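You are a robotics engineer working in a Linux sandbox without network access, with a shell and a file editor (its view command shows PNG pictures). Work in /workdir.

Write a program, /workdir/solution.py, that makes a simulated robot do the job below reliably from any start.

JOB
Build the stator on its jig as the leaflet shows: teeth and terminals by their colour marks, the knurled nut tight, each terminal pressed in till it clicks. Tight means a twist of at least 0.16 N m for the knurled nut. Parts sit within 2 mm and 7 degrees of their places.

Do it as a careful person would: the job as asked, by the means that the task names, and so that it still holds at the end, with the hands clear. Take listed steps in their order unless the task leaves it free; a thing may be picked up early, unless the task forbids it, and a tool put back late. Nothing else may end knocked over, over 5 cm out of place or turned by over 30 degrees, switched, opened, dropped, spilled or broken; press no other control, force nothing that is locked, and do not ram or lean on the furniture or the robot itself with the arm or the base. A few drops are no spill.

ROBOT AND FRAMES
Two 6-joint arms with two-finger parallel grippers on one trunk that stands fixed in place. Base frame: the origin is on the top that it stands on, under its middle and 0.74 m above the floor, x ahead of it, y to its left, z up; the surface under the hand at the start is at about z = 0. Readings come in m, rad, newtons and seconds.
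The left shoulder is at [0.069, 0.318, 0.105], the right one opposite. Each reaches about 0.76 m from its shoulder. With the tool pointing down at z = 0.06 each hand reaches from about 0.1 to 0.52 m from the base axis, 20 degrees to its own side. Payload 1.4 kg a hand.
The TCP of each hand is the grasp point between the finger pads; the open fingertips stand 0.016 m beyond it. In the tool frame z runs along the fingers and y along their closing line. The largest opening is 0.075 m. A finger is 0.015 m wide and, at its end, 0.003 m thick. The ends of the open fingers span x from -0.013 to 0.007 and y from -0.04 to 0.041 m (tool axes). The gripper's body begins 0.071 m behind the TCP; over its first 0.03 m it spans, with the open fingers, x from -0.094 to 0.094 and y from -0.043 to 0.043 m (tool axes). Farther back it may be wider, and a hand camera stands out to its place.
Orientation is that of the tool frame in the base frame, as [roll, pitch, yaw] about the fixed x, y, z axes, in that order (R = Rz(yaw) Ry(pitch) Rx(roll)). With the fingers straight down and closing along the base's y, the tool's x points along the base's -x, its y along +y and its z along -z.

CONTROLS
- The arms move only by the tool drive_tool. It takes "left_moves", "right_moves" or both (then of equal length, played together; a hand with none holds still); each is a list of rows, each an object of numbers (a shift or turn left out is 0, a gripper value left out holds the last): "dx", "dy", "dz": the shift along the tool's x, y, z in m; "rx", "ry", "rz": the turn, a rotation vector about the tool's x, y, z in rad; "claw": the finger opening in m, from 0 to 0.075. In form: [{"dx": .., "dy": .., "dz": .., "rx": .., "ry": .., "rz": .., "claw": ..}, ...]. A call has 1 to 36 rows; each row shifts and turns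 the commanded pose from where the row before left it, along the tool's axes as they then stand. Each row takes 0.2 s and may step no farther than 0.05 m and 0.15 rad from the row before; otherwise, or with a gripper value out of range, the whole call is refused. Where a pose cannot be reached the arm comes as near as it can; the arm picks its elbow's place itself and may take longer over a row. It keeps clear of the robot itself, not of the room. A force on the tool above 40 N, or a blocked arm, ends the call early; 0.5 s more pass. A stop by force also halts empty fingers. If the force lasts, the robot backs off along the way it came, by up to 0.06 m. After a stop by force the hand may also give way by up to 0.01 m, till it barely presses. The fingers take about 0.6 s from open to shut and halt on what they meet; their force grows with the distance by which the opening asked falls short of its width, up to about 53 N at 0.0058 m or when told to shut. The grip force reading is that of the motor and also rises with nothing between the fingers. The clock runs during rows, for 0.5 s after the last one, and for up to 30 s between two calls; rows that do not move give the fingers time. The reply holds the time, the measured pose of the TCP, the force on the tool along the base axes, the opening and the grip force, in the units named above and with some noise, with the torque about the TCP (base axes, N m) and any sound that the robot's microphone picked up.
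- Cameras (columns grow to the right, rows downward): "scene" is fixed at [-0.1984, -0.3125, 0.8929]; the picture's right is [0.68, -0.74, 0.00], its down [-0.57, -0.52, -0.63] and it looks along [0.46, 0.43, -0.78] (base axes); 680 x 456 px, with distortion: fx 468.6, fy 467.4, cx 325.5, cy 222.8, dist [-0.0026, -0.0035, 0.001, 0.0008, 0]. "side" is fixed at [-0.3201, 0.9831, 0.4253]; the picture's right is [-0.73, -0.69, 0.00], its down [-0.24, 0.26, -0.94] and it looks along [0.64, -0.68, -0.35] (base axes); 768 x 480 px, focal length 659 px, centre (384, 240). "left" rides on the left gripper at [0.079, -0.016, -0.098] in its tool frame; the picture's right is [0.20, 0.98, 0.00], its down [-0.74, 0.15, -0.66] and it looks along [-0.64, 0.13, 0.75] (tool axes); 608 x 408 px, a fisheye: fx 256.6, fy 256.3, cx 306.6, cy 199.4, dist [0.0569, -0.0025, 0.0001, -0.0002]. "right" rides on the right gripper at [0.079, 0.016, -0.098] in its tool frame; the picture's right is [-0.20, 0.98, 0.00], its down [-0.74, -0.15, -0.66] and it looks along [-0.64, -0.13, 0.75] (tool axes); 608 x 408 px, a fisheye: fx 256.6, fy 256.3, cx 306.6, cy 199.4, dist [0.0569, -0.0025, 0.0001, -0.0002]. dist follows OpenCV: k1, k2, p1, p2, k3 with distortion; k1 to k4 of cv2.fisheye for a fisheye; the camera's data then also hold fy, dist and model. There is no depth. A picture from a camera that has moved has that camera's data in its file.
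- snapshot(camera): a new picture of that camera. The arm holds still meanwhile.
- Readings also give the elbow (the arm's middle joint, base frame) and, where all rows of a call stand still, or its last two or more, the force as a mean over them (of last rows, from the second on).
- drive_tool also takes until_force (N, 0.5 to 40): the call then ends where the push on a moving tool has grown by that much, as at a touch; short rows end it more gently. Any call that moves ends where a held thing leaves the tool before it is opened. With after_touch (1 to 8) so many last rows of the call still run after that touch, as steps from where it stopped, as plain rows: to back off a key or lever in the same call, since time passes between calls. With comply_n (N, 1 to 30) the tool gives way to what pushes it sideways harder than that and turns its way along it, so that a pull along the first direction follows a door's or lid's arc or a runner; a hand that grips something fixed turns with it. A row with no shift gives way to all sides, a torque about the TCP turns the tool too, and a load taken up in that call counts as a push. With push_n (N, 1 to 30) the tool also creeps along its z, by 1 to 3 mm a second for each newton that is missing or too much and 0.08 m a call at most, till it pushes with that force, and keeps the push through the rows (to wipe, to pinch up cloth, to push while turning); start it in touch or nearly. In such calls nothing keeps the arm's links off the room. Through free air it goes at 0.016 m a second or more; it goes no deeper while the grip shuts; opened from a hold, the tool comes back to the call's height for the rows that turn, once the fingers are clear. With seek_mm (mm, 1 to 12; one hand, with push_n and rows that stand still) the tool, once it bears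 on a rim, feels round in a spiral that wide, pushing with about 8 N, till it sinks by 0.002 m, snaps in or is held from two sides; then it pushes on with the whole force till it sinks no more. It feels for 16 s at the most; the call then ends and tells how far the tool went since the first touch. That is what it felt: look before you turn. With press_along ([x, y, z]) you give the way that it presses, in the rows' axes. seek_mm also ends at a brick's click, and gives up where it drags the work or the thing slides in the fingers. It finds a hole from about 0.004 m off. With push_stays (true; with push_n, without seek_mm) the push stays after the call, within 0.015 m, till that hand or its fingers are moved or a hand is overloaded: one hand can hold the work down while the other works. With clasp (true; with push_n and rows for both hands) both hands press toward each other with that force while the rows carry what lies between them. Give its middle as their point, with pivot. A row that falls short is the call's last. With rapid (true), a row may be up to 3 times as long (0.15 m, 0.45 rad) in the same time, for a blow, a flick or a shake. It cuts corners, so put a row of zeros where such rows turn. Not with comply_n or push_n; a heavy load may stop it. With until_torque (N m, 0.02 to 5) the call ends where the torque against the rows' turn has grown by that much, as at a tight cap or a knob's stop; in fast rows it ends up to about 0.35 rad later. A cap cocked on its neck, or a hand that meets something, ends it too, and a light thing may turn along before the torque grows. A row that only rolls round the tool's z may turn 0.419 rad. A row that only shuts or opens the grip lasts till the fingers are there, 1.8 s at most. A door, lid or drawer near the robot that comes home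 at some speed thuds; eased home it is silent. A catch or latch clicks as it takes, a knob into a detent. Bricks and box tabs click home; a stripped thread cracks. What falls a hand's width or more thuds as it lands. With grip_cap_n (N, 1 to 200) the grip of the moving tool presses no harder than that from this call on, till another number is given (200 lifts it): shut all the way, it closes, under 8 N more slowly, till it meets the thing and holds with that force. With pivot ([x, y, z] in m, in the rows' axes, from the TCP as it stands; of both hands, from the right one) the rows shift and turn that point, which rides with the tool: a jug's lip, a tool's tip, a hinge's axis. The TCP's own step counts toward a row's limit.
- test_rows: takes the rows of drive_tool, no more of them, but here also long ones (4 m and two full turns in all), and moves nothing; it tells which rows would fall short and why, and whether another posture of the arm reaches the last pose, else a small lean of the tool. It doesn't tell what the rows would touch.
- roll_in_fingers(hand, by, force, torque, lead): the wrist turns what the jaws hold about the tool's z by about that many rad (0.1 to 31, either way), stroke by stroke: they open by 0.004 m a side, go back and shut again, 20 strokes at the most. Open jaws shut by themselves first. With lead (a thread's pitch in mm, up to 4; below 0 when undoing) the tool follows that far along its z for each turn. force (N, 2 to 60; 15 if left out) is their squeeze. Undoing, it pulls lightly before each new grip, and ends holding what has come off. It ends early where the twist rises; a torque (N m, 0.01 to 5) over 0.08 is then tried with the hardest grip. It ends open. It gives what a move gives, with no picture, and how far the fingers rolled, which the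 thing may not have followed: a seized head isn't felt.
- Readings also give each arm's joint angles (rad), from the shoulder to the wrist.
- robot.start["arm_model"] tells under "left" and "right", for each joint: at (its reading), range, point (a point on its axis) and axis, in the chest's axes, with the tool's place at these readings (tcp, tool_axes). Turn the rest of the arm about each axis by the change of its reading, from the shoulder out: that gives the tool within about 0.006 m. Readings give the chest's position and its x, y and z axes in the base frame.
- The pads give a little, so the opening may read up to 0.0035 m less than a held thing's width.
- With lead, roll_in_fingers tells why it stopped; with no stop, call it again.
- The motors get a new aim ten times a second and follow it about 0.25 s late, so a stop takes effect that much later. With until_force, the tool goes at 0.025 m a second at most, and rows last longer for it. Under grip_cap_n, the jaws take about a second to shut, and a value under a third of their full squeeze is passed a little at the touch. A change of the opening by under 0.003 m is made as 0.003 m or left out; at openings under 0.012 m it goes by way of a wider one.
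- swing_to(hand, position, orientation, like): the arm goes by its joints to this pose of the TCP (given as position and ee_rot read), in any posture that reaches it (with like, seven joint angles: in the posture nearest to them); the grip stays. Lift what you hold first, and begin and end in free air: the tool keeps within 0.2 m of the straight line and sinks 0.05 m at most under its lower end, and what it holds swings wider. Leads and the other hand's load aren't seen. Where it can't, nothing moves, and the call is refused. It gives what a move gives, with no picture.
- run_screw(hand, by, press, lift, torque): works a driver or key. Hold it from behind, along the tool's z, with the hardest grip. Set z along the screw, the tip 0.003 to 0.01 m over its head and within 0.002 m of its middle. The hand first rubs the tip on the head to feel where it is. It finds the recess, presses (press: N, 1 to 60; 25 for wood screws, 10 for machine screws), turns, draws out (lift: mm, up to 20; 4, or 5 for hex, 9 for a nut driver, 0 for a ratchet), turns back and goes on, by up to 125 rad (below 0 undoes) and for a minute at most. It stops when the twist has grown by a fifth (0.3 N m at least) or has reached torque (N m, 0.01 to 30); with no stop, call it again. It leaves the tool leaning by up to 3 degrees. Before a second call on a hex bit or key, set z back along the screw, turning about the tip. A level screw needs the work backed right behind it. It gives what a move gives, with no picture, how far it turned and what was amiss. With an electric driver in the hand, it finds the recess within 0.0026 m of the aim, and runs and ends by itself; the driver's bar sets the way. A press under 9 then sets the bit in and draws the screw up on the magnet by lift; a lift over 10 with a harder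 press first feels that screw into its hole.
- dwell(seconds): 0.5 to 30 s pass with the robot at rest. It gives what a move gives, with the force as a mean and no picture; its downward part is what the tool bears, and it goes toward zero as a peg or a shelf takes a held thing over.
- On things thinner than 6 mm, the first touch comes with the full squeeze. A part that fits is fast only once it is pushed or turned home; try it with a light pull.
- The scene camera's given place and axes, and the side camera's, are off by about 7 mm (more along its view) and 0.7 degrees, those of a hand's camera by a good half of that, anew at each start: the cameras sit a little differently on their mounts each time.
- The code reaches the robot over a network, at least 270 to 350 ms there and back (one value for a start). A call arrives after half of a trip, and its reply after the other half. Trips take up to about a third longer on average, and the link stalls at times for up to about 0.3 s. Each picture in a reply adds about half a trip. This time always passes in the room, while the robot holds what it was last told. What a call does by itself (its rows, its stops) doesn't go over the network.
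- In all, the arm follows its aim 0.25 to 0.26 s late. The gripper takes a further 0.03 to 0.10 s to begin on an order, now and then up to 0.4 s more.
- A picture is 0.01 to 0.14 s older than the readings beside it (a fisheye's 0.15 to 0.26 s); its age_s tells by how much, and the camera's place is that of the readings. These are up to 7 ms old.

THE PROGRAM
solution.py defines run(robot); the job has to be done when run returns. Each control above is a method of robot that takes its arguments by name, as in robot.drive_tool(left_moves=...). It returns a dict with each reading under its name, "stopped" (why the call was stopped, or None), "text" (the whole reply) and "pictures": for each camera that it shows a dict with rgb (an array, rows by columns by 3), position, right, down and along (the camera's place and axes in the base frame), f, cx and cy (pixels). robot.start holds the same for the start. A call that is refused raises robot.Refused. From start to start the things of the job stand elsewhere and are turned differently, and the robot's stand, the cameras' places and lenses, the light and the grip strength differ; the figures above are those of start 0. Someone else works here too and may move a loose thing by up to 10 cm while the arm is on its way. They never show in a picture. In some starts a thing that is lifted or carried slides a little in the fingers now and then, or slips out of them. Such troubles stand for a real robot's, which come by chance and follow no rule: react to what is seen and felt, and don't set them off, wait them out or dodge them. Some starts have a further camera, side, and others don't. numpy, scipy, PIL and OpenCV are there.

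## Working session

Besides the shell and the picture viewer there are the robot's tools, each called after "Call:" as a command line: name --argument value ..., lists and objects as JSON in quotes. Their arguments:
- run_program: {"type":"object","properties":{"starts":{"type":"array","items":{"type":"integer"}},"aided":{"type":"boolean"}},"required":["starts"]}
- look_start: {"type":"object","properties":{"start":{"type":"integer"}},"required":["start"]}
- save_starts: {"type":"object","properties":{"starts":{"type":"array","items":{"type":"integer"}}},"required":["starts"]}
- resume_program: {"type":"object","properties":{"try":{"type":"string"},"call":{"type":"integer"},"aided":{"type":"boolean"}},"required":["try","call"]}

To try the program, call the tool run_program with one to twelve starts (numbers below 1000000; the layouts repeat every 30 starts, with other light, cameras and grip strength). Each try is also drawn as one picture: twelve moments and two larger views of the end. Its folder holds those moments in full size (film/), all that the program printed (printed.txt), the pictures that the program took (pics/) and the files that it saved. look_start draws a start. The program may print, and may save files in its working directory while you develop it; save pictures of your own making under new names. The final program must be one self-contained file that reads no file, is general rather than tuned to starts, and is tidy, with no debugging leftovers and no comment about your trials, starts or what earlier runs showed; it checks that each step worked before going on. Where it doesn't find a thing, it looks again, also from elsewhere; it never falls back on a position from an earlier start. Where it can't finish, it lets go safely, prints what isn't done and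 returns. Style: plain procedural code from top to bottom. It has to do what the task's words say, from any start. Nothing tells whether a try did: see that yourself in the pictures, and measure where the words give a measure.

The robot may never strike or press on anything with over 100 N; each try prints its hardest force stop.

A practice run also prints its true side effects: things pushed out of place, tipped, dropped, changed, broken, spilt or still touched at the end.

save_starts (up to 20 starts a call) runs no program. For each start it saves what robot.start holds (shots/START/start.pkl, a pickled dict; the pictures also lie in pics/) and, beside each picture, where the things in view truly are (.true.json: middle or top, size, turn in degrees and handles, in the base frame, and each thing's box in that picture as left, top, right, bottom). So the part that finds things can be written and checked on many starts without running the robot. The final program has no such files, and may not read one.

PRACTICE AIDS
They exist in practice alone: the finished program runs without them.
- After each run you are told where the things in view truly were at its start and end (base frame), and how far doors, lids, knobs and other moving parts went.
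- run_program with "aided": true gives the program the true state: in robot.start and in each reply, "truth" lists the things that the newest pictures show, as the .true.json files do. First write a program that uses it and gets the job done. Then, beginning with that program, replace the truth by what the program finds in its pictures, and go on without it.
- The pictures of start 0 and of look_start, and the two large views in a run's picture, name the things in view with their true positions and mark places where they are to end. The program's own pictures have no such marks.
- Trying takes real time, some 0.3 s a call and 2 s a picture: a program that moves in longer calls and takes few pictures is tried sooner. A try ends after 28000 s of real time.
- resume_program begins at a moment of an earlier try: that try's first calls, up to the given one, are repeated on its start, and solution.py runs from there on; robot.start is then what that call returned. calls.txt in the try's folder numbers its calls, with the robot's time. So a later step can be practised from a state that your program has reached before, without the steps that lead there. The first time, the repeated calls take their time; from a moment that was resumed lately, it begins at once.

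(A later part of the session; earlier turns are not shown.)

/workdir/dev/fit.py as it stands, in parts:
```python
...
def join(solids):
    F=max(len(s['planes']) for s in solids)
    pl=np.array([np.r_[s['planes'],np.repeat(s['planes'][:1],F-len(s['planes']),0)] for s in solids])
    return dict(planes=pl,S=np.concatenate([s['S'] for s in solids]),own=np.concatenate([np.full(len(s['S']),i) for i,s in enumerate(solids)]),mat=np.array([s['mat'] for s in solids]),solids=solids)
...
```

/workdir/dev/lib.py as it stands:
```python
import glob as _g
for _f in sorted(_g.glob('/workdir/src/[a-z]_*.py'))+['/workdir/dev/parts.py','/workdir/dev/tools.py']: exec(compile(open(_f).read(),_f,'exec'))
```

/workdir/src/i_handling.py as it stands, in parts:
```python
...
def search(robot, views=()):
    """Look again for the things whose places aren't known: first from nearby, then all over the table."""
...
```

Call:
run_program --starts '[36,38,40,31]' --aided true

```text
start 36: the program ran to its end; ended at 2398 s after 1372 calls; force stops 0; side effects: none; picture: runs/034_start36/film.png
truly, at the start (base frame, m): red wound tooth middle [0.047, -0.15, 0.031], turned -142.0 degrees; red wound tooth middle [0.078, -0.046, 0.031], turned -45.0 degrees; yellow wound tooth middle [0.283, -0.674, 0.031], turned -180.0 degrees; yellow wound tooth middle [0.071, 0.171, 0.031], turned -129.0 degrees; blue wound tooth middle [0.069, -0.506, 0.031], turned -17.0 degrees; blue wound tooth middle [0.189, 0.165, 0.031], turned -47.0 degrees; red wound tooth middle [0.407, -0.314, 0.031], turned -12.0 degrees; red wound tooth middle [0.4, -0.146, 0.031], turned -63.0 degrees; yellow wound tooth middle [0.13, -0.134, 0.011], turned 12.0 degrees; yellow wound tooth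 middle [0.138, -0.646, 0.031], turned 7.0 degrees; blue wound tooth middle [0.362, -0.201, 0.011], turned -16.0 degrees; blue wound tooth middle [0.084, -0.556, 0.031], turned -66.0 degrees; stator sleeve middle [0.342, 0.193, 0.015], turned -164.0 degrees; centring mandrel middle [0.332, -0.049, 0.041], turned -177.0 degrees; connection board middle [0.376, -0.4, 0.008], turned -78.0 degrees; knurled nut middle [0.322, -0.53, 0.01], turned -81.0 degrees
truly, at the end (base frame, m): red wound tooth middle [0.211, -0.196, 0.046], turned 136.0 degrees; red wound tooth middle [0.269, -0.255, 0.046], turned -45.0 degrees; yellow wound tooth middle [0.2, -0.236, 0.046], turned -164.0 degrees; yellow wound tooth middle [0.2, -0.215, 0.046], turned 166.0 degrees; blue wound tooth middle [0.398, -0.138, 0.031], turned 121.0 degrees; blue wound tooth middle [0.189, 0.165, 0.031], turned -47.0 degrees; red wound tooth middle [0.229, -0.185, 0.046], turned 107.0 degrees; red wound tooth middle [0.25, -0.264, 0.046], turned -75.0 degrees; yellow wound tooth middle [0.28, -0.236, 0.046], turned -14.0 degrees; yellow wound tooth middle [0.28, -0.215, 0.046], turned 15.0 degrees; blue wound tooth middle [0.361, -0.195, 0.011], turned 24.0 degrees; blue wound tooth middle [0.391, -0.254, 0.011], turned -123.0 degrees; stator sleeve middle [0.342, 0.193, 0.015], turned -164.0 degrees; centring mandrel middle [0.332, -0.049, 0.041], turned -177.0 degrees; connection board middle [0.376, -0.4, 0.008], turned -78.0 degrees; knurled nut middle [0.322, -0.53, 0.01], turned -81.0 degrees
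the right hand doesn't get to its place
the yellow tooth doesn't go in
the yellow tooth has slipped out of the fingers
the blue tooth doesn't go in
the blue tooth doesn't go in
the blue tooth doesn't go in
the blue tooth doesn't go in
the blue tooth doesn't go in
the blue tooth doesn't go in
the blue tooth doesn't go in
the blue tooth doesn't go in
the blue tooth doesn't go in
the blue tooth doesn't go in
the blue tooth doesn't go in
the blue tooth has slipped out of the fingers
the blue tooth doesn't go in
the blue tooth doesn't go in
not done ['blue tooth', 'blue tooth', 'blue tooth', 'blue tooth', 'sleeve', 'mandrel', 'board', 'nut', 'tightening', 'blue terminal', 'yellow terminal', 'red terminal', 'setting the board true']

start 38: the program ran to its end; ended at 2119 s after 1151 calls; force stops 0; side effects: none; picture: runs/034_start38/film.png
truly, at the start (base frame, m): red wound tooth middle [0.132, -0.125, 0.031], turned -176.0 degrees; red wound tooth middle [0.105, -0.032, 0.031], turned -165.0 degrees; yellow wound tooth middle [0.36, -0.099, 0.01], turned 171.0 degrees; yellow wound tooth middle [0.138, 0.144, 0.031], turned 118.0 degrees; blue wound tooth middle [0.151, -0.062, 0.031], turned 164.0 degrees; blue wound tooth middle [0.342, 0.184, 0.031], turned 177.0 degrees; red wound tooth middle [0.158, -0.011, 0.031], turned 11.0 degrees; red wound tooth middle [0.168, 0.048, 0.031], turned 13.0 degrees; yellow wound tooth middle [0.475, 0.01, 0.031], turned -120.0 degrees; yellow wound tooth middle [0.418, 0.051, 0.031], turned -5.0 degrees; blue wound tooth middle [0.409, 0.158, 0.031], turned -164.0 degrees; blue wound tooth middle [0.307, -0.091, 0.018], turned -90.0 degrees; stator sleeve middle [0.289, 0.438, 0.015], turned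 -145.0 degrees; centring mandrel middle [0.066, 0.143, 0.041], turned 32.0 degrees; connection board middle [0.437, -0.169, 0.008], turned 178.0 degrees; knurled nut middle [0.433, -0.343, 0.01], turned 105.0 degrees
truly, at the end (base frame, m): red wound tooth middle [0.319, -0.004, 0.046], turned -45.0 degrees; red wound tooth middle [0.279, 0.065, 0.046], turned 105.0 degrees; yellow wound tooth middle [0.329, 0.014, 0.046], turned -14.0 degrees; yellow wound tooth middle [0.25, 0.015, 0.046], turned -165.0 degrees; blue wound tooth middle [0.28, -0.015, 0.046], turned -105.0 degrees; blue wound tooth middle [0.3, 0.065, 0.046], turned 77.0 degrees; red wound tooth middle [0.301, -0.014, 0.046], turned -75.0 degrees; red wound tooth middle [0.261, 0.055, 0.046], turned 135.0 degrees; yellow wound tooth middle [0.25, 0.036, 0.046], turned 165.0 degrees; yellow wound tooth middle [0.33, 0.036, 0.046], turned 15.0 degrees; blue wound tooth middle [0.261, -0.004, 0.046], turned -134.0 degrees; blue wound tooth middle [0.319, 0.054, 0.046], turned 46.0 degrees; stator sleeve middle [0.29, 0.026, 0.039], turned 89.0 degrees; centring mandrel middle [0.289, 0.025, 0.065], turned 154.0 degrees; connection board middle [0.29, 0.025, 0.084], turned -90.0 degrees; knurled nut middle [0.289, 0.025, 0.102], turned 47.0 degrees
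the yellow tooth isn't where it was seen
the fingers missed the blue tooth
the blue tooth isn't where it was seen
the left hand doesn't get to its place
the left hand doesn't get to its place
the left hand doesn't get to its place
the blue terminal has slipped out of the fingers
the red terminal doesn't go in
the red terminal isn't where it was seen
not done []

start 40: the program ran to its end; ended at 1786 s after 936 calls; force stops 0; side effects: none; picture: runs/034_start40/film.png
truly, at the start (base frame, m): red wound tooth middle [0.154, 0.004, 0.031], turned 69.0 degrees; red wound tooth middle [0.267, 0.643, 0.031], turned -107.0 degrees; yellow wound tooth middle [0.149, -0.077, 0.031], turned -16.0 degrees; yellow wound tooth middle [0.204, 0.538, 0.031], turned -76.0 degrees; blue wound tooth middle [0.091, -0.147, 0.031], turned -143.0 degrees; blue wound tooth middle [0.408, 0.189, 0.031], turned -157.0 degrees; red wound tooth middle [0.373, 0.446, 0.031], turned 44.0 degrees; red wound tooth middle [0.346, 0.12, 0.016], turned -113.0 degrees; yellow wound tooth middle [0.458, 0.484, 0.031], turned 0.0 degrees; yellow wound tooth middle [0.193, -0.273, 0.031], turned 126.0 degrees; blue wound tooth middle [0.376, 0.396, 0.031], turned -104.0 degrees; blue wound tooth middle [0.145, 0.193, 0.031], turned 155.0 degrees; stator sleeve middle [0.411, 0.655, 0.015], turned 112.0 degrees; centring mandrel middle [0.394, 0.101, 0.041], turned 17.0 degrees; connection board middle [0.472, -0.035, 0.008], turned -65.0 degrees; knurled nut middle [0.482, -0.158, 0.01], turned -117.0 degrees
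truly, at the end (base frame, m): red wound tooth middle [0.301, 0.185, 0.046], turned -75.0 degrees; yellow wound tooth middle [0.33, 0.235, 0.046], turned 14.0 degrees; yellow wound tooth middle [0.25, 0.214, 0.046], turned -165.0 degrees; blue wound tooth middle [0.32, 0.254, 0.046], turned 45.0 degrees; blue wound tooth middle [0.28, 0.185, 0.046], turned -105.0 degrees; red wound tooth middle [0.279, 0.265, 0.046], turned 105.0 degrees; red wound tooth middle [0.261, 0.254, 0.046], turned 135.0 degrees; yellow wound tooth middle [0.33, 0.214, 0.046], turned -15.0 degrees; yellow wound tooth middle [0.25, 0.236, 0.046], turned 165.0 degrees; blue wound tooth middle [0.261, 0.196, 0.046], turned -135.0 degrees; blue wound tooth middle [0.301, 0.265, 0.046], turned 75.0 degrees; stator sleeve middle [0.29, 0.225, 0.039], turned 89.0 degrees; centring mandrel middle [0.291, 0.225, 0.065], turned 69.0 degrees; connection board middle [0.29, 0.225, 0.084], turned -90.0 degrees; knurled nut middle [0.291, 0.225, 0.102], turned 50.0 degrees; red terminal middle [0.255, 0.225, 0.096], turned 109.0 degrees
the fingers missed the red tooth
the left hand doesn't get to its place
the mandrel isn't where it was seen
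not done []

start 31: the program ran to its end; ended at 1689 s after 922 calls; force stops 0; side effects: none; picture: runs/034_start31/film.png
truly, at the start (base frame, m): red wound tooth middle [0.413, 0.262, 0.031], turned 82.0 degrees; red wound tooth middle [0.135, 0.413, 0.031], turned 116.0 degrees; yellow wound tooth middle [0.459, 0.338, 0.031], turned -25.0 degrees; yellow wound tooth middle [0.175, 0.578, 0.031], turned -106.0 degrees; blue wound tooth middle [0.129, -0.172, 0.031], turned -76.0 degrees; blue wound tooth middle [0.351, 0.374, 0.031], turned -19.0 degrees; red wound tooth middle [0.147, 0.478, 0.031], turned 162.0 degrees; red wound tooth middle [0.456, -0.051, 0.031], turned 137.0 degrees; yellow wound tooth middle [0.123, 0.104, 0.031], turned -110.0 degrees; yellow wound tooth middle [0.427, -0.122, 0.031], turned 24.0 degrees; blue wound tooth middle [0.127, 0.352, 0.031], turned -85.0 degrees; blue wound tooth middle [0.16, -0.04, 0.031], turned 176.0 degrees; stator sleeve middle [0.274, 0.64, 0.015], turned 90.0 degrees; centring mandrel middle [0.407, 0.506, 0.041], turned -21.0 degrees; connection board middle [0.433, 0.106, 0.008], turned 86.0 degrees; knurled nut middle [0.37, -0.137, 0.01], turned -148.0 degrees
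truly, at the end (base frame, m): red wound tooth middle [0.319, 0.196, 0.046], turned -45.0 degrees; red wound tooth middle [0.261, 0.254, 0.046], turned 135.0 degrees; yellow wound tooth middle [0.33, 0.214, 0.046], turned -15.0 degrees; yellow wound tooth middle [0.33, 0.235, 0.046], turned 14.0 degrees; blue wound tooth middle [0.3, 0.264, 0.046], turned 75.0 degrees; blue wound tooth middle [0.261, 0.196, 0.046], turned -135.0 degrees; red wound tooth middle [0.279, 0.265, 0.046], turned 105.0 degrees; red wound tooth middle [0.301, 0.185, 0.046], turned -75.0 degrees; yellow wound tooth middle [0.25, 0.215, 0.046], turned -166.0 degrees; yellow wound tooth middle [0.25, 0.236, 0.046], turned 166.0 degrees; blue wound tooth middle [0.319, 0.254, 0.046], turned 45.0 degrees; blue wound tooth middle [0.279, 0.185, 0.046], turned -105.0 degrees; stator sleeve middle [0.289, 0.224, 0.039], turned -90.0 degrees; centring mandrel middle [0.29, 0.226, 0.065], turned -24.0 degrees; connection board middle [0.29, 0.226, 0.084], turned -89.0 degrees; knurled nut middle [0.109, 0.294, 0.015], turned 46.0 degrees
the fingers missed the red tooth
the fingers missed the blue tooth
the nut has slipped out of the fingers
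the nut isn't where it was seen
the nut isn't where it was seen
the nut doesn't sit in its place
no nut is to be seen
no nut is to be seen
no nut is to be seen
no nut is to be seen
no nut is to be seen
no nut is to be seen
no nut is to be seen
no nut is to be seen
no nut is to be seen
not done ['nut', 'tightening', 'blue terminal', 'yellow terminal', 'red terminal', 'setting the board true']
```

```bash
cd /workdir; grep -n "PLAN\|MISHAP\|SITS\|jig" runs/034_start36/debug.txt | cut -c1-170
```

```text
35:[68] jig [ 0.2377 -0.2244] 0.888
38:[68] PLAN right red tooth [ 0.076 -0.045  0.032] up 2 1.0  FINAL
56:[89] SITS red tooth 0.464 0.951 1855.102 (0.5 0.7 -0.8 | -0.1 -0.1 0.2) T[0.269,-0.254,0.046]-45/0
58:[89] PLAN right red tooth [ 0.406 -0.314  0.03 ] up 7 1.1  FINAL
83:[117] SITS red tooth 0.462 0.932 1435.082 (-0.2 -0.5 -0.6 | -0.2 -0.0 -0.0) T[0.23,-0.185,0.046]105/0
85:[117] PLAN right red tooth [ 0.399 -0.146  0.031] up 2 1.4  FINAL
104:[139] SITS red tooth 0.471 0.95 1896.522 (-0.1 0.2 -0.9 | -0.0 -0.0 0.7) T[0.25,-0.264,0.046]-75/0
106:[139] PLAN right red tooth [ 0.045 -0.149  0.031] up 6 1.6  FINAL
163:[199] SITS red tooth 0.485 0.909 1324.446 (0.2 0.1 -0.3 | 0.2 -0.1 -0.3) T[0.211,-0.196,0.046]135/0
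165:[199] PLAN right yellow tooth [ 0.134 -0.647  0.03 ] up 7 1.1  FINAL
185:[222] SITS yellow tooth 0.528 0.867 1361.83 (0.5 -0.2 -0.4 | 0.1 -0.2 -0.3) T[0.28,-0.215,0.046]15/0
187:[222] PLAN right yellow tooth [0.069 0.173 0.032] up 7 1.2  FINAL
194:[227] MISHAP the right hand doesn't get to its place
196:[228] PLAN right yellow tooth [ 0.279 -0.676  0.03 ] up 1 1.3  FINAL
224:[260] SITS yellow tooth 0.563 0.87 1432.64 (0.6 0.4 -1.0 | 0.1 -0.6 0.7) T[0.2,-0.236,0.046]-163/0
226:[260] PLAN right yellow tooth [0.069 0.173 0.032] up 9 1.7  FINAL
286:[320] MISHAP the yellow tooth doesn't go in
294:[332] PLAN right yellow tooth [ 0.381 -0.287  0.03 ] up 7 1.4  FINAL
327:[368] SITS yellow tooth 0.636 0.515 1725.31 (0.6 -0.1 -0.2 | -0.3 -0.6 -0.1) T[0.2,-0.215,0.046]166/0
335:[372] PLAN left yellow tooth [ 0.127 -0.132  0.014] lying 84 3.9  [0.246 0.116 0.013]
355:[396] PLAN left yellow tooth [0.22  0.103 0.015] lying 87 2.6  [0.22  0.101 0.   ]
367:[407] MISHAP the yellow tooth has slipped out of the fingers
381:[423] PLAN left yellow tooth [0.22  0.1   0.015] lying 87 2.6  [0.22  0.101 0.   ]
398:[444] PLAN right yellow tooth [0.225 0.098 0.032] up 2 1.4  FINAL
454:[503] SITS yellow tooth 0.581 0.667 1437.574 (-0.2 0.1 -0.9 | 0.0 0.5 0.7) T[0.28,-0.236,0.046]-14/0
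456:[503] PLAN right blue tooth [ 0.081 -0.556  0.03 ] up 7 1.3  FINAL
512:[559] MISHAP the blue tooth doesn't go in
519:[570] PLAN right blue tooth [ 0.382 -0.288  0.03 ] up 7 1.3  FINAL
573:[624] MISHAP the blue tooth doesn't go in
580:[635] PLAN right blue tooth [ 0.381 -0.287  0.03 ] up 7 1.3  FINAL
635:[690] MISHAP the blue tooth doesn't go in
642:[701] PLAN right blue tooth [ 0.383 -0.288  0.031] up 7 1.3  FINAL
700:[759] MISHAP the blue tooth doesn't go in
706:[769] PLAN right blue tooth [ 0.384 -0.287  0.03 ] up 7 1.3  FINAL
762:[825] MISHAP the blue tooth doesn't go in
769:[836] PLAN right blue tooth [ 0.382 -0.288  0.03 ] up 7 1.3  FINAL
823:[890] MISHAP the blue tooth doesn't go in
830:[901] PLAN right blue tooth [ 0.383 -0.288  0.03 ] up 7 1.3  FINAL
887:[958] MISHAP the blue tooth doesn't go in
893:[968] PLAN right blue tooth [ 0.383 -0.286  0.03 ] up 7 1.3  FINAL
945:[1020] MISHAP the blue tooth doesn't go in
952:[1031] PLAN right blue tooth [ 0.382 -0.289  0.03 ] up 7 1.3  FINAL
1008:[1087] MISHAP the blue tooth doesn't go in
1015:[1098] PLAN right blue tooth [ 0.383 -0.287  0.031] up 7 1.3  FINAL
1070:[1153] MISHAP the blue tooth doesn't go in
1077:[1164] PLAN right blue tooth [ 0.382 -0.289  0.03 ] up 7 1.3  FINAL
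1127:[1214] MISHAP the blue tooth doesn't go in
1134:[1225] PLAN right blue tooth [ 0.384 -0.286  0.03 ] up 7 1.3  FINAL
1145:[1235] MISHAP the blue tooth has slipped out of the fingers
1153:[1246] PLAN right blue tooth [ 0.065 -0.506  0.03 ] up 7 1.3  FINAL
1208:[1301] MISHAP the blue tooth doesn't go in
1215:[1312] PLAN right blue tooth [ 0.397 -0.142  0.032] up 7 1.3  FINAL
1263:[1360] MISHAP the blue tooth doesn't go in
```

View /workdir/runs/034_start40/film.png

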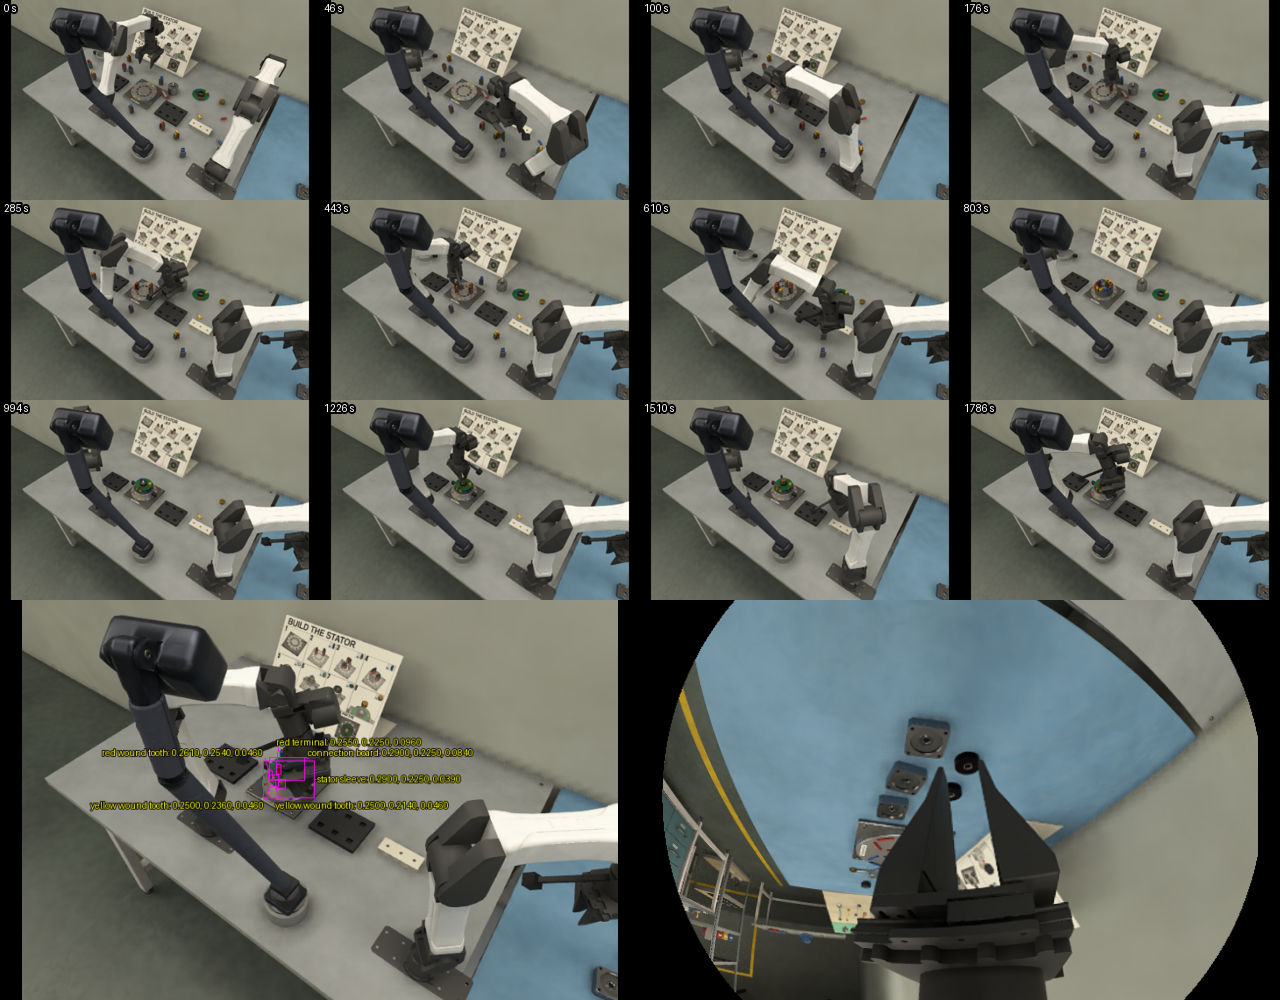

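```bash
cd /workdir; ls -la --time-style=full-iso runs/034_start3{6,8,1}/solution.py runs/034_start3{6,8,1}/debug.txt runs/034_start40/debug.txt | cut -c30-; sed -n '456,519p' runs/034_start36/debug.txt | cut -c1-150; echo; sed -n '106,163p' runs/034_start36/debug.txt | cut -c1-150
```

```text
13 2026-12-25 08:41:33.004088888 +0000 runs/034_start31/debug.txt
46 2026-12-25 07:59:31.443099338 +0000 runs/034_start31/solution.py
52 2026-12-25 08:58:30.201838144 +0000 runs/034_start36/debug.txt
46 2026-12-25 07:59:28.327595910 +0000 runs/034_start36/solution.py
27 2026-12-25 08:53:26.093750109 +0000 runs/034_start38/debug.txt
46 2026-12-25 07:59:26.561585607 +0000 runs/034_start38/solution.py
68 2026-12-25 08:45:08.143648808 +0000 runs/034_start40/debug.txt
[503] PLAN right blue tooth [ 0.081 -0.556  0.03 ] up 7 1.3  FINAL
[504]    travel right 1.1 (-2.2 0.1 -3.0 | -0.3 -0.1 -0.3) [-20.  -6. -30.  35.   2. -14.]
[505] inspect blue tooth 0.557 0.878 (0.6 -1.3 0.0 | -0.0 0.3 -0.9) T[0.084,-0.556,0.031]-66/0
[506]    home [-0.6 -0.9  0.4]
[507]    home [ 2.3 -0.9 -0.5]
[508]    home [ 0.1 -0.  -1.4]
[509] inspect blue tooth 0.468 0.869 (0.2 0.4 0.7 | -0.1 0.2 -1.9) T[0.084,-0.556,0.031]-66/0
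[509] grip off (-0.8 0.1 -3.7 | 0.5 0.1 1.7)
[510] shut 0.012 0.013 53.8
[512] load 0 [0.53 0.55] [0.87 0.85] (-2.6 -0.3 -0.2 | -1.3 2.2 -0.0)
[513]    travel right 0.6 (4.0 -2.3 -1.2 | 0.2 0.6 -0.3) [-10.  -5. -23.  35.   0.  -1.]
[514] load 0 [0.57 0.59] [0.89 0.89] (0.1 0.0 0.1 | -0.0 -0.0 -0.2)
[514] locate 0.783 (1.7 -0.7 0.6 | 0.0 0.1 -0.0)
[516]    home [ 1.  -0.5 -1.4]
[517]    home [ 0.4  0.1 -1.4]
[518]    home [ 0.3  0.2 -0.5]
[519]    rim (-0.2 0.7 1.9 | 2.8 3.3 -0.1) [1.8, 0.6, 4.6]
[520]    rim (-0.0 0.5 1.9 | 2.8 3.4 0.0) [-1.4, -1.3, 2.5]
[521]    rim (0.3 -0.0 1.8 | 3.3 3.9 -0.1) [-0.5, -1.5, 2.3]
[523] load 0 [0.52 0.53] [0.55 0.55] (0.2 0.0 0.2 | -0.0 -0.2 -0.0)
[523] locate 0.752 (1.6 -0.9 0.6 | 0.1 0.1 -0.1)
[524]    home [ 0.7 -0.7 -1. ]
[525]    home [ 0.1  0.1 -1.2]
[526]    home [0.2 1.2 0.1]
[527]    rim (-0.5 0.4 1.9 | 2.7 3.2 -0.1) [1.5, 0.2, 4.9]
[528]    rim (-0.3 0.4 1.8 | 3.1 3.6 -0.0) [-1.9, -0.2, 2.6]
[529]    rim (0.4 0.6 1.9 | 3.6 4.1 0.1) [-1.0, -0.7, 3.3]
[531] load 0 [0.49 0.49] [0.54 0.54] (0.2 0.0 0.1 | -0.1 -0.1 0.0)
[531] locate 0.739 (1.4 -1.3 0.3 | 0.1 0.1 -0.1)
[532]    home [-0.8  3.1 -0.1]
[533]    home [-0.4  2.4 -0. ]
[534]    home [-0.  -0.5 -0.6]
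[535]    rim (-1.3 -1.2 -3.7 | -3.0 3.4 -0.0) [-2.3, -1.0, -2.5]
[536]    at -3.5 (-0.7 -0.7 4.3 | -0.8 -0.1 -0.2) [1.1, 0.5, 5.5]
[538] load 0 [0.49 0.51] [0.47 0.5 ] (0.5 0.7 -0.8 | -0.1 -0.4 -0.1)
[538] locate 0.735 (1.8 -0.7 0.4 | 0.1 0.1 -0.0)
[539]    home [-0.7  0.  -0. ]
[540]    home [-0.7 -0.   0.1]
[541]    rim (-0.6 -0.7 -3.9 | -3.0 3.4 -0.1) [2.5, 1.0, -0.8]
[542]    at -3.5 (-0.7 -1.0 3.0 | -0.4 -0.4 0.0) [-0.3, 1.8, 3.3]
[544] load 0 [0.53 0.54] [0.5  0.54] (0.2 -0.8 -0.1 | -0.7 -0.2 -0.1)
[544] locate 0.74 (1.3 -0.9 0.5 | 0.1 0.2 -0.0)
[545]    home [ 0.9  0.  -0.8]
[546]    home [0.2 0.2 0.9]
[547]    rim (-0.1 1.1 2.8 | 2.5 3.1 0.1) [-2.3, -1.7, 3.2]
[548]    rim (0.9 -0.8 0.8 | 2.7 3.4 -0.1) [0.7, -1.0, 0.3]
[549]    rim (0.6 -1.0 -4.0 | 3.3 4.2 -0.2) [-1.5, -1.0, -1.1]
[550]    at -3.5 (-0.0 -1.9 2.8 | -0.5 -0.2 -0.3) [0.3, 0.9, 5.4]
[552] load 0 [0.51 0.49] [0.52 0.52] (0.0 -0.4 0.0 | -0.4 -0.1 0.0)
[552] locate 0.781 (1.8 -0.7 0.3 | 0.1 0.2 0.1)
[553]    home [ 0.7 -0.3  0.6]
[554]    home [ 0.8 -0.4  0.6]
[555]    home [0.6 0.2 0.1]
[556]    rim (-0.7 0.2 2.9 | 2.7 3.2 0.2) [0.9, 0.7, 6.4]
[557]    rim (-0.0 0.2 2.9 | 2.9 3.6 0.2) [-1.2, -2.3, 3.0]
[558]    rim (0.5 -1.5 1.0 | 3.5 4.5 0.4) [0.1, -1.2, 1.2]
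[559] MISHAP the blue tooth doesn't go in
[561]    travel right 1.0 (2.8 -1.1 1.2 | -0.1 0.2 -0.0) [-23.  -6. -12.  31.   6. -11.]
[562] load 0 [0.68 0.67] [0.89 0.89] (0.1 0.6 0.0 | 0.6 -0.0 -0.2)
[563]    home [-0.6  3.2 -1.1]
[564]    home [-1.2  0.2 -0.4]
[565] down 0.0 [ 0.0002 -0.0006  0.003 ] [0.0, 0.7, 1.4]
[570] inspect blue tooth 0.588 0.858 (1.4 1.9 -2.9 | -0.1 0.1 0.5) T[0.383,-0.288,0.031]122/0
[570] PLAN right blue tooth [ 0.382 -0.288  0.03 ] up 7 1.3  FINAL

[139] PLAN right red tooth [ 0.045 -0.149  0.031] up 6 1.6  FINAL
[140]    travel right 1.9 (-1.0 -0.3 -0.1 | -0.2 0.3 0.3) [-3.  6.  1.  0. -1.  3.]
[141] inspect red tooth 0.442 0.907 (-0.2 -1.4 -0.1 | -0.0 0.0 -0.2) T[0.047,-0.15,0.031]-142/0
[142]    home [-1.   0.5 -0.1]
[143]    home [ 0.1 -0.8 -0.6]
[144] inspect red tooth 0.273 0.896 (-0.7 -0.4 -0.5 | -0.0 -0.1 -1.1) T[0.047,-0.15,0.031]-142/0
[144] grip off (-2.0 -2.2 -2.2 | -0.1 0.2 1.2)
[145] shut 0.012 0.013 54.3
[147] load 0 [0.41 0.42] [0.91 0.92] (-1.7 -0.8 -0.2 | -1.7 1.0 0.6)
[148]    travel right -0.6 (-0.2 -1.2 -0.7 | -0.2 0.5 -0.1) [-6.  8.  2. -1. -2. -6.]
[149] load 0 [0.31 0.31] [0.93 0.93] (-0.0 0.1 -0.1 | 0.2 0.1 0.2)
[149] locate 0.848 (-0.1 -0.6 0.5 | -0.1 -0.0 -0.3)
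[151]    home [-0.2  0.8 -0.6]
[152]    home [ 0.6 -1.9 -0.7]
[153]    home [-0.3 -0.1 -0.6]
[154]    rim (-0.6 -0.2 0.8 | -2.7 3.5 -0.2) [0.0, 1.1, 5.0]
[155]    rim (0.7 0.0 1.1 | -3.6 3.8 0.1) [2.0, -0.8, 3.0]
[156]    rim (2.6 1.3 1.4 | -3.8 4.1 0.3) [2.3, -0.9, 3.2]
[158] load 0 [0.38 0.39] [0.94 0.94] (0.3 0.2 0.1 | 0.1 -0.3 0.2)
[158] locate 0.783 (0.3 -0.5 0.5 | -0.0 -0.1 -0.2)
[159]    home [-1.5  0.8  0.6]
[160]    home [-0.6 -0.5  0.8]
[161]    home [-0.1  0.3  0.4]
[162]    rim (-0.5 0.3 1.2 | -2.9 3.4 -0.1) [1.1, 0.8, 5.0]
[163]    rim (0.4 1.0 1.3 | -3.4 3.8 -0.1) [2.2, 0.4, 3.5]
[164]    rim (1.5 1.7 1.2 | -3.5 4.0 0.1) [2.6, 0.2, 2.2]
[166] load 0 [0.4  0.41] [0.94 0.94] (0.1 -0.1 0.1 | -0.1 -0.2 0.2)
[166] locate 0.808 (0.2 -0.5 0.5 | -0.1 -0.1 -0.2)
[167]    home [-0.4  1.4 -0.5]
[168]    home [-0.1 -0.   0.5]
[169]    rim (-1.2 0.3 0.3 | 2.7 3.6 -0.1) [-0.9, -0.6, 4.2]
[170]    rim (-0.1 -0.2 0.5 | 2.9 3.9 0.0) [-0.7, -1.7, 3.2]
[171]    rim (0.9 -0.6 0.4 | 3.3 4.3 0.2) [0.4, -2.4, 1.4]
[173] load 0 [0.34 0.35] [0.93 0.93] (0.1 0.1 0.1 | 0.2 -0.1 0.0)
[173] locate 0.799 (0.2 -0.7 0.8 | -0.1 -0.1 -0.2)
[174]    home [-0.6  1.  -0.8]
[175]    home [0.7 0.8 0.3]
[176]    home [-0.7  0.3  0. ]
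[177]    rim (-1.6 1.0 0.1 | 3.1 3.6 0.1) [0.1, -0.3, 4.5]
[178]    rim (-0.7 0.9 0.4 | 3.2 3.9 0.3) [-0.3, -1.2, 1.5]
[179]    rim (1.3 -0.1 0.2 | 3.7 4.4 0.4) [-0.4, -1.8, 0.9]
[181] load 0 [0.39 0.4 ] [0.93 0.93] (0.2 0.0 -0.1 | -0.1 -0.2 0.0)
[181] locate 0.79 (0.2 -0.4 0.6 | -0.0 -0.1 -0.1)
[182]    home [-0.9  0.1  1.1]
[183]    home [-0.8  0.2 -0.2]
[184]    home [ 0.2  0.3 -0.3]
[185]    rim (-0.5 -0.6 0.8 | -3.0 3.5 0.4) [1.9, 0.2, 5.8]
[186]    rim (-0.0 -0.3 1.2 | -3.8 3.7 0.2) [1.4, -0.2, 2.8]
[187]    rim (0.7 -0.2 1.4 | -4.1 4.3 0.4) [1.5, -0.3, 3.1]
[189] load 0 [0.37 0.37] [0.93 0.93] (0.1 0.1 -0.0 | 0.1 -0.1 0.1)
[189] locate 0.798 (0.3 -0.4 0.3 | 0.0 0.0 -0.2)
[190]    home [-2.2 -0.6  1.4]
[191]    home [ 0.7 -0.2 -1.9]
[192]    home [1.3 0.  0.5]
[193]    rim (-0.8 -2.7 -3.2 | -3.1 3.4 0.2) [1.2, 0.4, -0.6]
[194]    at -3.5 (-0.4 -2.6 0.5 | -1.1 -0.0 0.1) [-1.2, -0.9, 2.5]
[199] locate 0.796 (0.2 -0.6 0.6 | -0.0 -0.1 -0.1)
[199] SITS red tooth 0.485 0.909 1324.446 (0.2 0.1 -0.3 | 0.2 -0.1 -0.3) T[0.211,-0.196,0.046]135/0
```

```bash
cd /workdir; cat > t61.py <<'EOF'
import re,sys,glob,numpy as np
for f in sys.argv[1:]:
    print(f)
    L=open(f+'/debug.txt').read().split('\n'); cur=None; out=[]
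    for l in L:
        if ' PLAN ' in l:
            w=l.split(); cur=dict(h=w[2][0],name=w[3][0]+w[4][:2],g=re.search(r'(up|lying) (\d+)',l)[2],rims=[],ats=[],n=0,load=0)
        if cur is None: continue
        m=re.search(r'(rim|at \S+) \((\S+) (\S+) (\S+) \|',l)
        if m:
            v=[float(m[i]) for i in (2,3,4)]
            if m[1]=='rim': cur['rims'].append(v)
            else: cur['ats'].append(v)
        if ('SITS' in l or "doesn't go in" in l) and cur['name'][1:]=='to':
            r=np.array(cur['rims']).reshape(-1,3); c=r[r[:,2]>-1.8]
            out.append(f"{cur['h']}{cur['g']:>2} n{len(r):<2} rim {np.median(c[:,2]) if len(c) else np.nan:4.1f} at {cur['ats'][-1] if cur['ats'] else ''}{'' if 'SITS' in l else ' FAIL'}"); cur=None
    for i in range(0,len(out),3): print('   ',' | '.join(f'{o:48}' for o in out[i:i+3]))
EOF
python3 t61.py runs/034_* runs/032_start{3,4,7,8}
```

```text
runs/034_start31
    l 6 n1  rim  nan at [0.7, -0.2, -0.6]            | l 7 n1  rim  nan at [-0.6, 0.2, -0.4]            | l 7 n1  rim  nan at [-0.6, -1.0, -1.0]          
    l 2 n1  rim  nan at [-0.6, 1.5, -0.7]            | l 7 n3  rim  0.3 at [0.1, -0.6, -0.1]            | l 2 n2  rim -1.4 at [-1.1, 0.6, -0.3]           
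    l 2 n1  rim  nan at [0.7, -1.8, 2.0]             | r 9 n3  rim -0.8 at [-2.7, -0.1, -0.0]           | l 2 n1  rim  nan at [-0.5, 0.1, 0.0]            
    l 2 n1  rim  nan at [-0.1, 0.0, 0.5]             | l 7 n1  rim  nan at [-0.3, 1.0, 1.3]             | l 7 n2  rim  0.4 at [0.5, 0.6, 1.9]             
runs/034_start36
    r 2 n1  rim  nan at [0.2, 2.3, 1.1]              | r 7 n4  rim  2.5 at [-0.4, -1.8, 1.4]            | r 2 n1  rim  nan at [0.2, 3.1, 1.1]             
    r 6 n16 rim  0.8 at [-0.4, -2.6, 0.5]            | r 7 n1  rim  nan at [0.9, -1.8, 1.2]             | r 1 n5  rim  0.5 at [-0.5, 0.8, 0.4]            
    r 9 n16 rim  0.0 at [-1.0, -2.4, 3.9] FAIL       | r 7 n5  rim  2.1 at [-0.9, -1.5, 1.9]            | r 2 n10 rim  1.2 at [1.9, 2.2, 1.2]             
    r 7 n14 rim  1.9 at [-0.0, -1.9, 2.8] FAIL       | r 7 n12 rim  2.5 at [0.3, -1.4, 2.8] FAIL        | r 7 n14 rim  2.6 at [0.8, -1.7, 2.9] FAIL       
    r 7 n14 rim  2.4 at [-0.2, -2.7, 2.7] FAIL       | r 7 n13 rim  2.7 at [-0.2, -2.0, 2.5] FAIL       | r 7 n12 rim  2.5 at [-0.2, -1.9, 2.8] FAIL      
    r 7 n14 rim  2.4 at [0.5, -0.8, 2.4] FAIL        | r 7 n12 rim  2.4 at [0.4, -1.9, 2.5] FAIL        | r 7 n13 rim  2.5 at [0.1, -1.4, 2.8] FAIL       
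    r 7 n12 rim  2.8 at [0.4, -1.6, 2.9] FAIL        | r 7 n12 rim  2.5 at [-0.1, -2.0, 2.4] FAIL       | r 7 n12 rim  3.3 at [0.6, -2.4, 3.1] FAIL       
    r 7 n12 rim  2.7 at [-0.0, -2.1, 2.9] FAIL      
runs/034_start38
    l 7 n2  rim  0.7 at [-0.0, 0.1, 0.7]             | r 2 n1  rim  nan at [-0.8, 0.3, -0.4]            | r 7 n3  rim  0.1 at [1.0, -0.7, -0.0]           
    l 1 n1  rim  nan at [-0.3, -1.0, -1.0]           | l 2 n1  rim  nan at [-0.6, 0.3, 0.5]             | l 7 n3  rim -0.5 at [-0.5, -0.1, 0.4]           
    l 3 n7  rim -0.7 at [-0.6, 0.9, 0.1]             | r 2 n6  rim -1.1 at [0.2, -0.8, -0.3]            | l 6 n2  rim  0.7 at [-0.1, 0.6, 1.5]            
    r 6 n1  rim  nan at [-0.8, 0.6, 0.7]             | l 2 n6  rim -1.4 at [-0.4, -0.4, 1.0]            | r 3 n1  rim  nan at [1.0, -2.5, 1.0]            
runs/034_start40
    l 6 n3  rim -0.5 at [1.5, -0.5, -0.4]            | l 7 n1  rim  nan at [-0.2, -0.3, -0.5]           | l 2 n1  rim  nan at [-0.3, 0.8, -0.5]           
    l 7 n1  rim  nan at [0.3, -0.9, -0.7]            | l 2 n1  rim  nan at [-0.9, -0.1, 0.1]            | l 7 n2  rim -0.3 at [0.6, -0.6, -0.2]           
    l 2 n1  rim  nan at [-0.2, -0.3, -0.2]           | l 2 n2  rim -0.8 at [-0.7, -0.0, 0.2]            | l 2 n2  rim -1.5 at [-0.1, -0.5, 1.3]           
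    l 2 n2  rim -1.7 at [-0.9, -0.0, 0.4]            | l 6 n2  rim -1.4 at [-0.2, 0.3, 1.4]             | l 7 n1  rim  nan at [0.5, -0.0, 1.0]            
runs/032_start3
    l 7 n1  rim  nan at [0.6, -1.0, -0.5]            | l 2 n1  rim  nan at [-0.3, -0.1, -1.4]           | r 6 n1  rim  nan at [-0.7, -1.0, -2.0]          
    r 1 n1  rim  nan at [-0.6, 0.4, -1.7]            | l 7 n2  rim -1.5 at [-0.9, -0.3, -0.1]           | l 2 n1  rim  nan at [-0.8, 0.5, -0.2]           
    r 7 n1  rim  nan at [-0.1, -0.5, 0.3]            | r 2 n1  rim  nan at [-0.2, 0.8, -1.1]            | l 7 n1  rim  nan at [0.1, 1.1, 0.9]             
    l 7 n1  rim  nan at [0.3, 1.2, 1.4]              | l 3 n1  rim  nan at [-1.3, 0.0, 1.0]             | r 2 n1  rim  nan at [-0.2, -1.2, 1.1]           
runs/032_start4
    r 2 n2  rim -0.9 at [0.6, 0.1, -0.2]             | r 8 n1  rim  nan at [-1.4, 0.1, 0.1]             | r 4 n2  rim -1.4 at [0.4, 0.4, -0.3]            
    r 7 n1  rim  nan at [-1.2, -0.4, -0.8]           | r 6 n1  rim  nan at [0.8, -0.8, 0.1]             | r 2 n2  rim -1.2 at [0.1, -1.3, -0.3]           
    r 7 n1  rim  nan at [-0.1, 0.8, 0.1]             | r 5 n2  rim -1.4 at [-0.1, -0.1, -0.1]           | r 1 n1  rim  nan at [0.1, -1.3, 1.2]            
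    r 7 n1  rim  nan at [-0.4, 1.2, 1.8]             | r 2 n2  rim -1.7 at [0.5, -0.8, 1.9]             | r 7 n2  rim -0.8 at [-0.9, -0.2, 0.9]           
runs/032_start7
    r 9 n5  rim -1.3 at [-0.2, -0.1, -0.2]           | r 2 n1  rim  nan at [-0.6, 0.0, -0.8]            | r 2 n1  rim  nan at [-1.3, 0.4, -0.6]           
    r 7 n1  rim  nan at [-0.2, -0.1, -0.7]           | r 7 n1  rim  nan at [-0.3, 0.3, -0.3]            | r 2 n1  rim  nan at [0.2, -1.3, -0.6]           
    r 7 n1  rim  nan at [-0.7, 0.5, -0.4]            | r 2 n1  rim  nan at [0.5, 0.4, 0.5]              | r 7 n1  rim  nan at [0.3, 1.0, 0.7]             
    r 7 n2  rim -0.9 at [-0.4, -0.3, 0.1]            | r 7 n1  rim  nan at [-1.1, -0.6, 1.3]            | r 2 n1  rim  nan at [0.9, -1.0, 1.5]            
runs/032_start8Traceback (most recent call last):
  File "/workdir/t61.py", line 7, in <module>
    w=l.split(); cur=dict(h=w[2][0],name=w[3][0]+w[4][:2],g=re.search(r'(up|lying) (\d+)',l)[2],rims=[],ats=[],n=0,load=0)
                                                            ~~~~~~~~~~~~~~~~~~~~~~~~~~~~~~~~^^^
TypeError: 'NoneType' object is not subscriptable
```

```bash
cd /workdir; cat dev/showlog.py; cat sl.py; cat dev/collect.py
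```

```text
exec(open('/workdir/dev/lib.py').read())
exec(open('/workdir/dev/spy.py').read().replace("open('debug.txt','w',buffering=1)","sys.stdout"))
class SPY: n=0; last={}
def load_log(run):
    import glob
    run=glob.glob('/workdir/runs/'+run+'*')[0] if not run.startswith('/') else run
    return {e['n']:e for e in pickle.load(open(run+'/log.pkl','rb'))}
def view_of(e):
    restore(e['state']); h=e['h']; v=make_view(h,e['pic'],e['r'][h+'_grip_width']); ARM[h]['joints']=v['joints']; return v
def overlay(v,scale=1.0,items=None):
    im=cv2.resize(np.clip(v['image'][...,::-1],0,255).astype(np.uint8),None,fx=scale,fy=scale,interpolation=cv2.INTER_CUBIC)
    h=v['hand']
    if items is None:
        items=[(t['model'],v['tool']@ARM[h]['grip'] if t is ARM[h]['holds'] else t['pose']) for t in THINGS if t['pose'] is not None]
    for model,pose in items:
        P=outline(model,(inv(pose)@v['camera'])[:3,3])[0]
        for p in pixels(v,apply(pose,P)):
            x,y=np.round((p+0.5)*scale-0.5).astype(int)
            if 0<=x<im.shape[1] and 0<=y<im.shape[0]: im[y,x]=(0,255,0)
    return im
def sheet(ims,cols,name='v/a.png'):
    while len(ims)%cols: ims.append(ims[0]*0)
    cv2.imwrite(name,np.vstack([np.hstack(ims[i:i+cols]) for i in range(0,len(ims),cols)]))
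# sl.py run n n n [-c crop] [-p plain]
exec(open('/workdir/dev/showlog.py').read())
a=[x for x in sys.argv[1:] if not x.startswith('-')]; L=load_log(a[0]); ims=[]
for n in a[1:]:
    v=view_of(L[int(n)]); it=[] if '-p' in sys.argv else None
    im=overlay(v,2.0,it)[130:600,330:890] if '-c' in sys.argv else overlay(v,1.0,it)[:330]
    im=np.ascontiguousarray(im); cv2.putText(im,n,(5,15),0,0.5,(255,255,255)); ims.append(im)
sheet(ims,min(len(ims),2))
exec(open('/workdir/dev/showlog.py').read())
for run in sorted(glob.glob('/workdir/runs/*')):
    name=os.path.basename(run); n=int(name.split('start')[1]); out=f'/workdir/data/{n%30:02d}_{name[:3]}_{n}.pkl'
    if os.path.exists(out) or not os.path.exists(run+'/log.pkl'): continue
    if os.path.exists(run+'/quick.pkl'):
        E,W,jig,T=pickle.load(open(run+'/quick.pkl','rb')); L=pickle.load(open(run+'/log.pkl','rb'))
    elif os.path.exists(run+'/debug.txt') and 'checkpoint survey' in open(run+'/debug.txt').read():
        k=int([l for l in open(run+'/debug.txt') if 'checkpoint survey' in l][0].split(']')[0][1:])
        S=pickle.load(open(run+f'/ck_{k}.pkl','rb')); E,W,jig=S['ERROR'],S['WHITE'],S['jig']
        L=[e for e in pickle.load(open(run+'/log.pkl','rb')) if e['n']<=k]
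    else: continue
    T={}
    for f in glob.glob(f'/workdir/shots/{n%30}/pics/*.true.json'):
        for t in json.load(open(f))['things']: T[t['name'],tuple(t['centre'])]=t
    for e in L:
        tr=e['truth']; tr=tr['things'] if isinstance(tr,dict) else tr
        for t in tr or []: T[t['name'],tuple(t['centre'])]=t
    pickle.dump(dict(E=E,W=W,jig=jig,truth=list(T.values()),pics=[(e['h'],e['pic'],e['r'][e['h']+'_grip_width']) for e in L]),open(out,'wb')); print(out[14:],len(L),len(T),end='; ')
```

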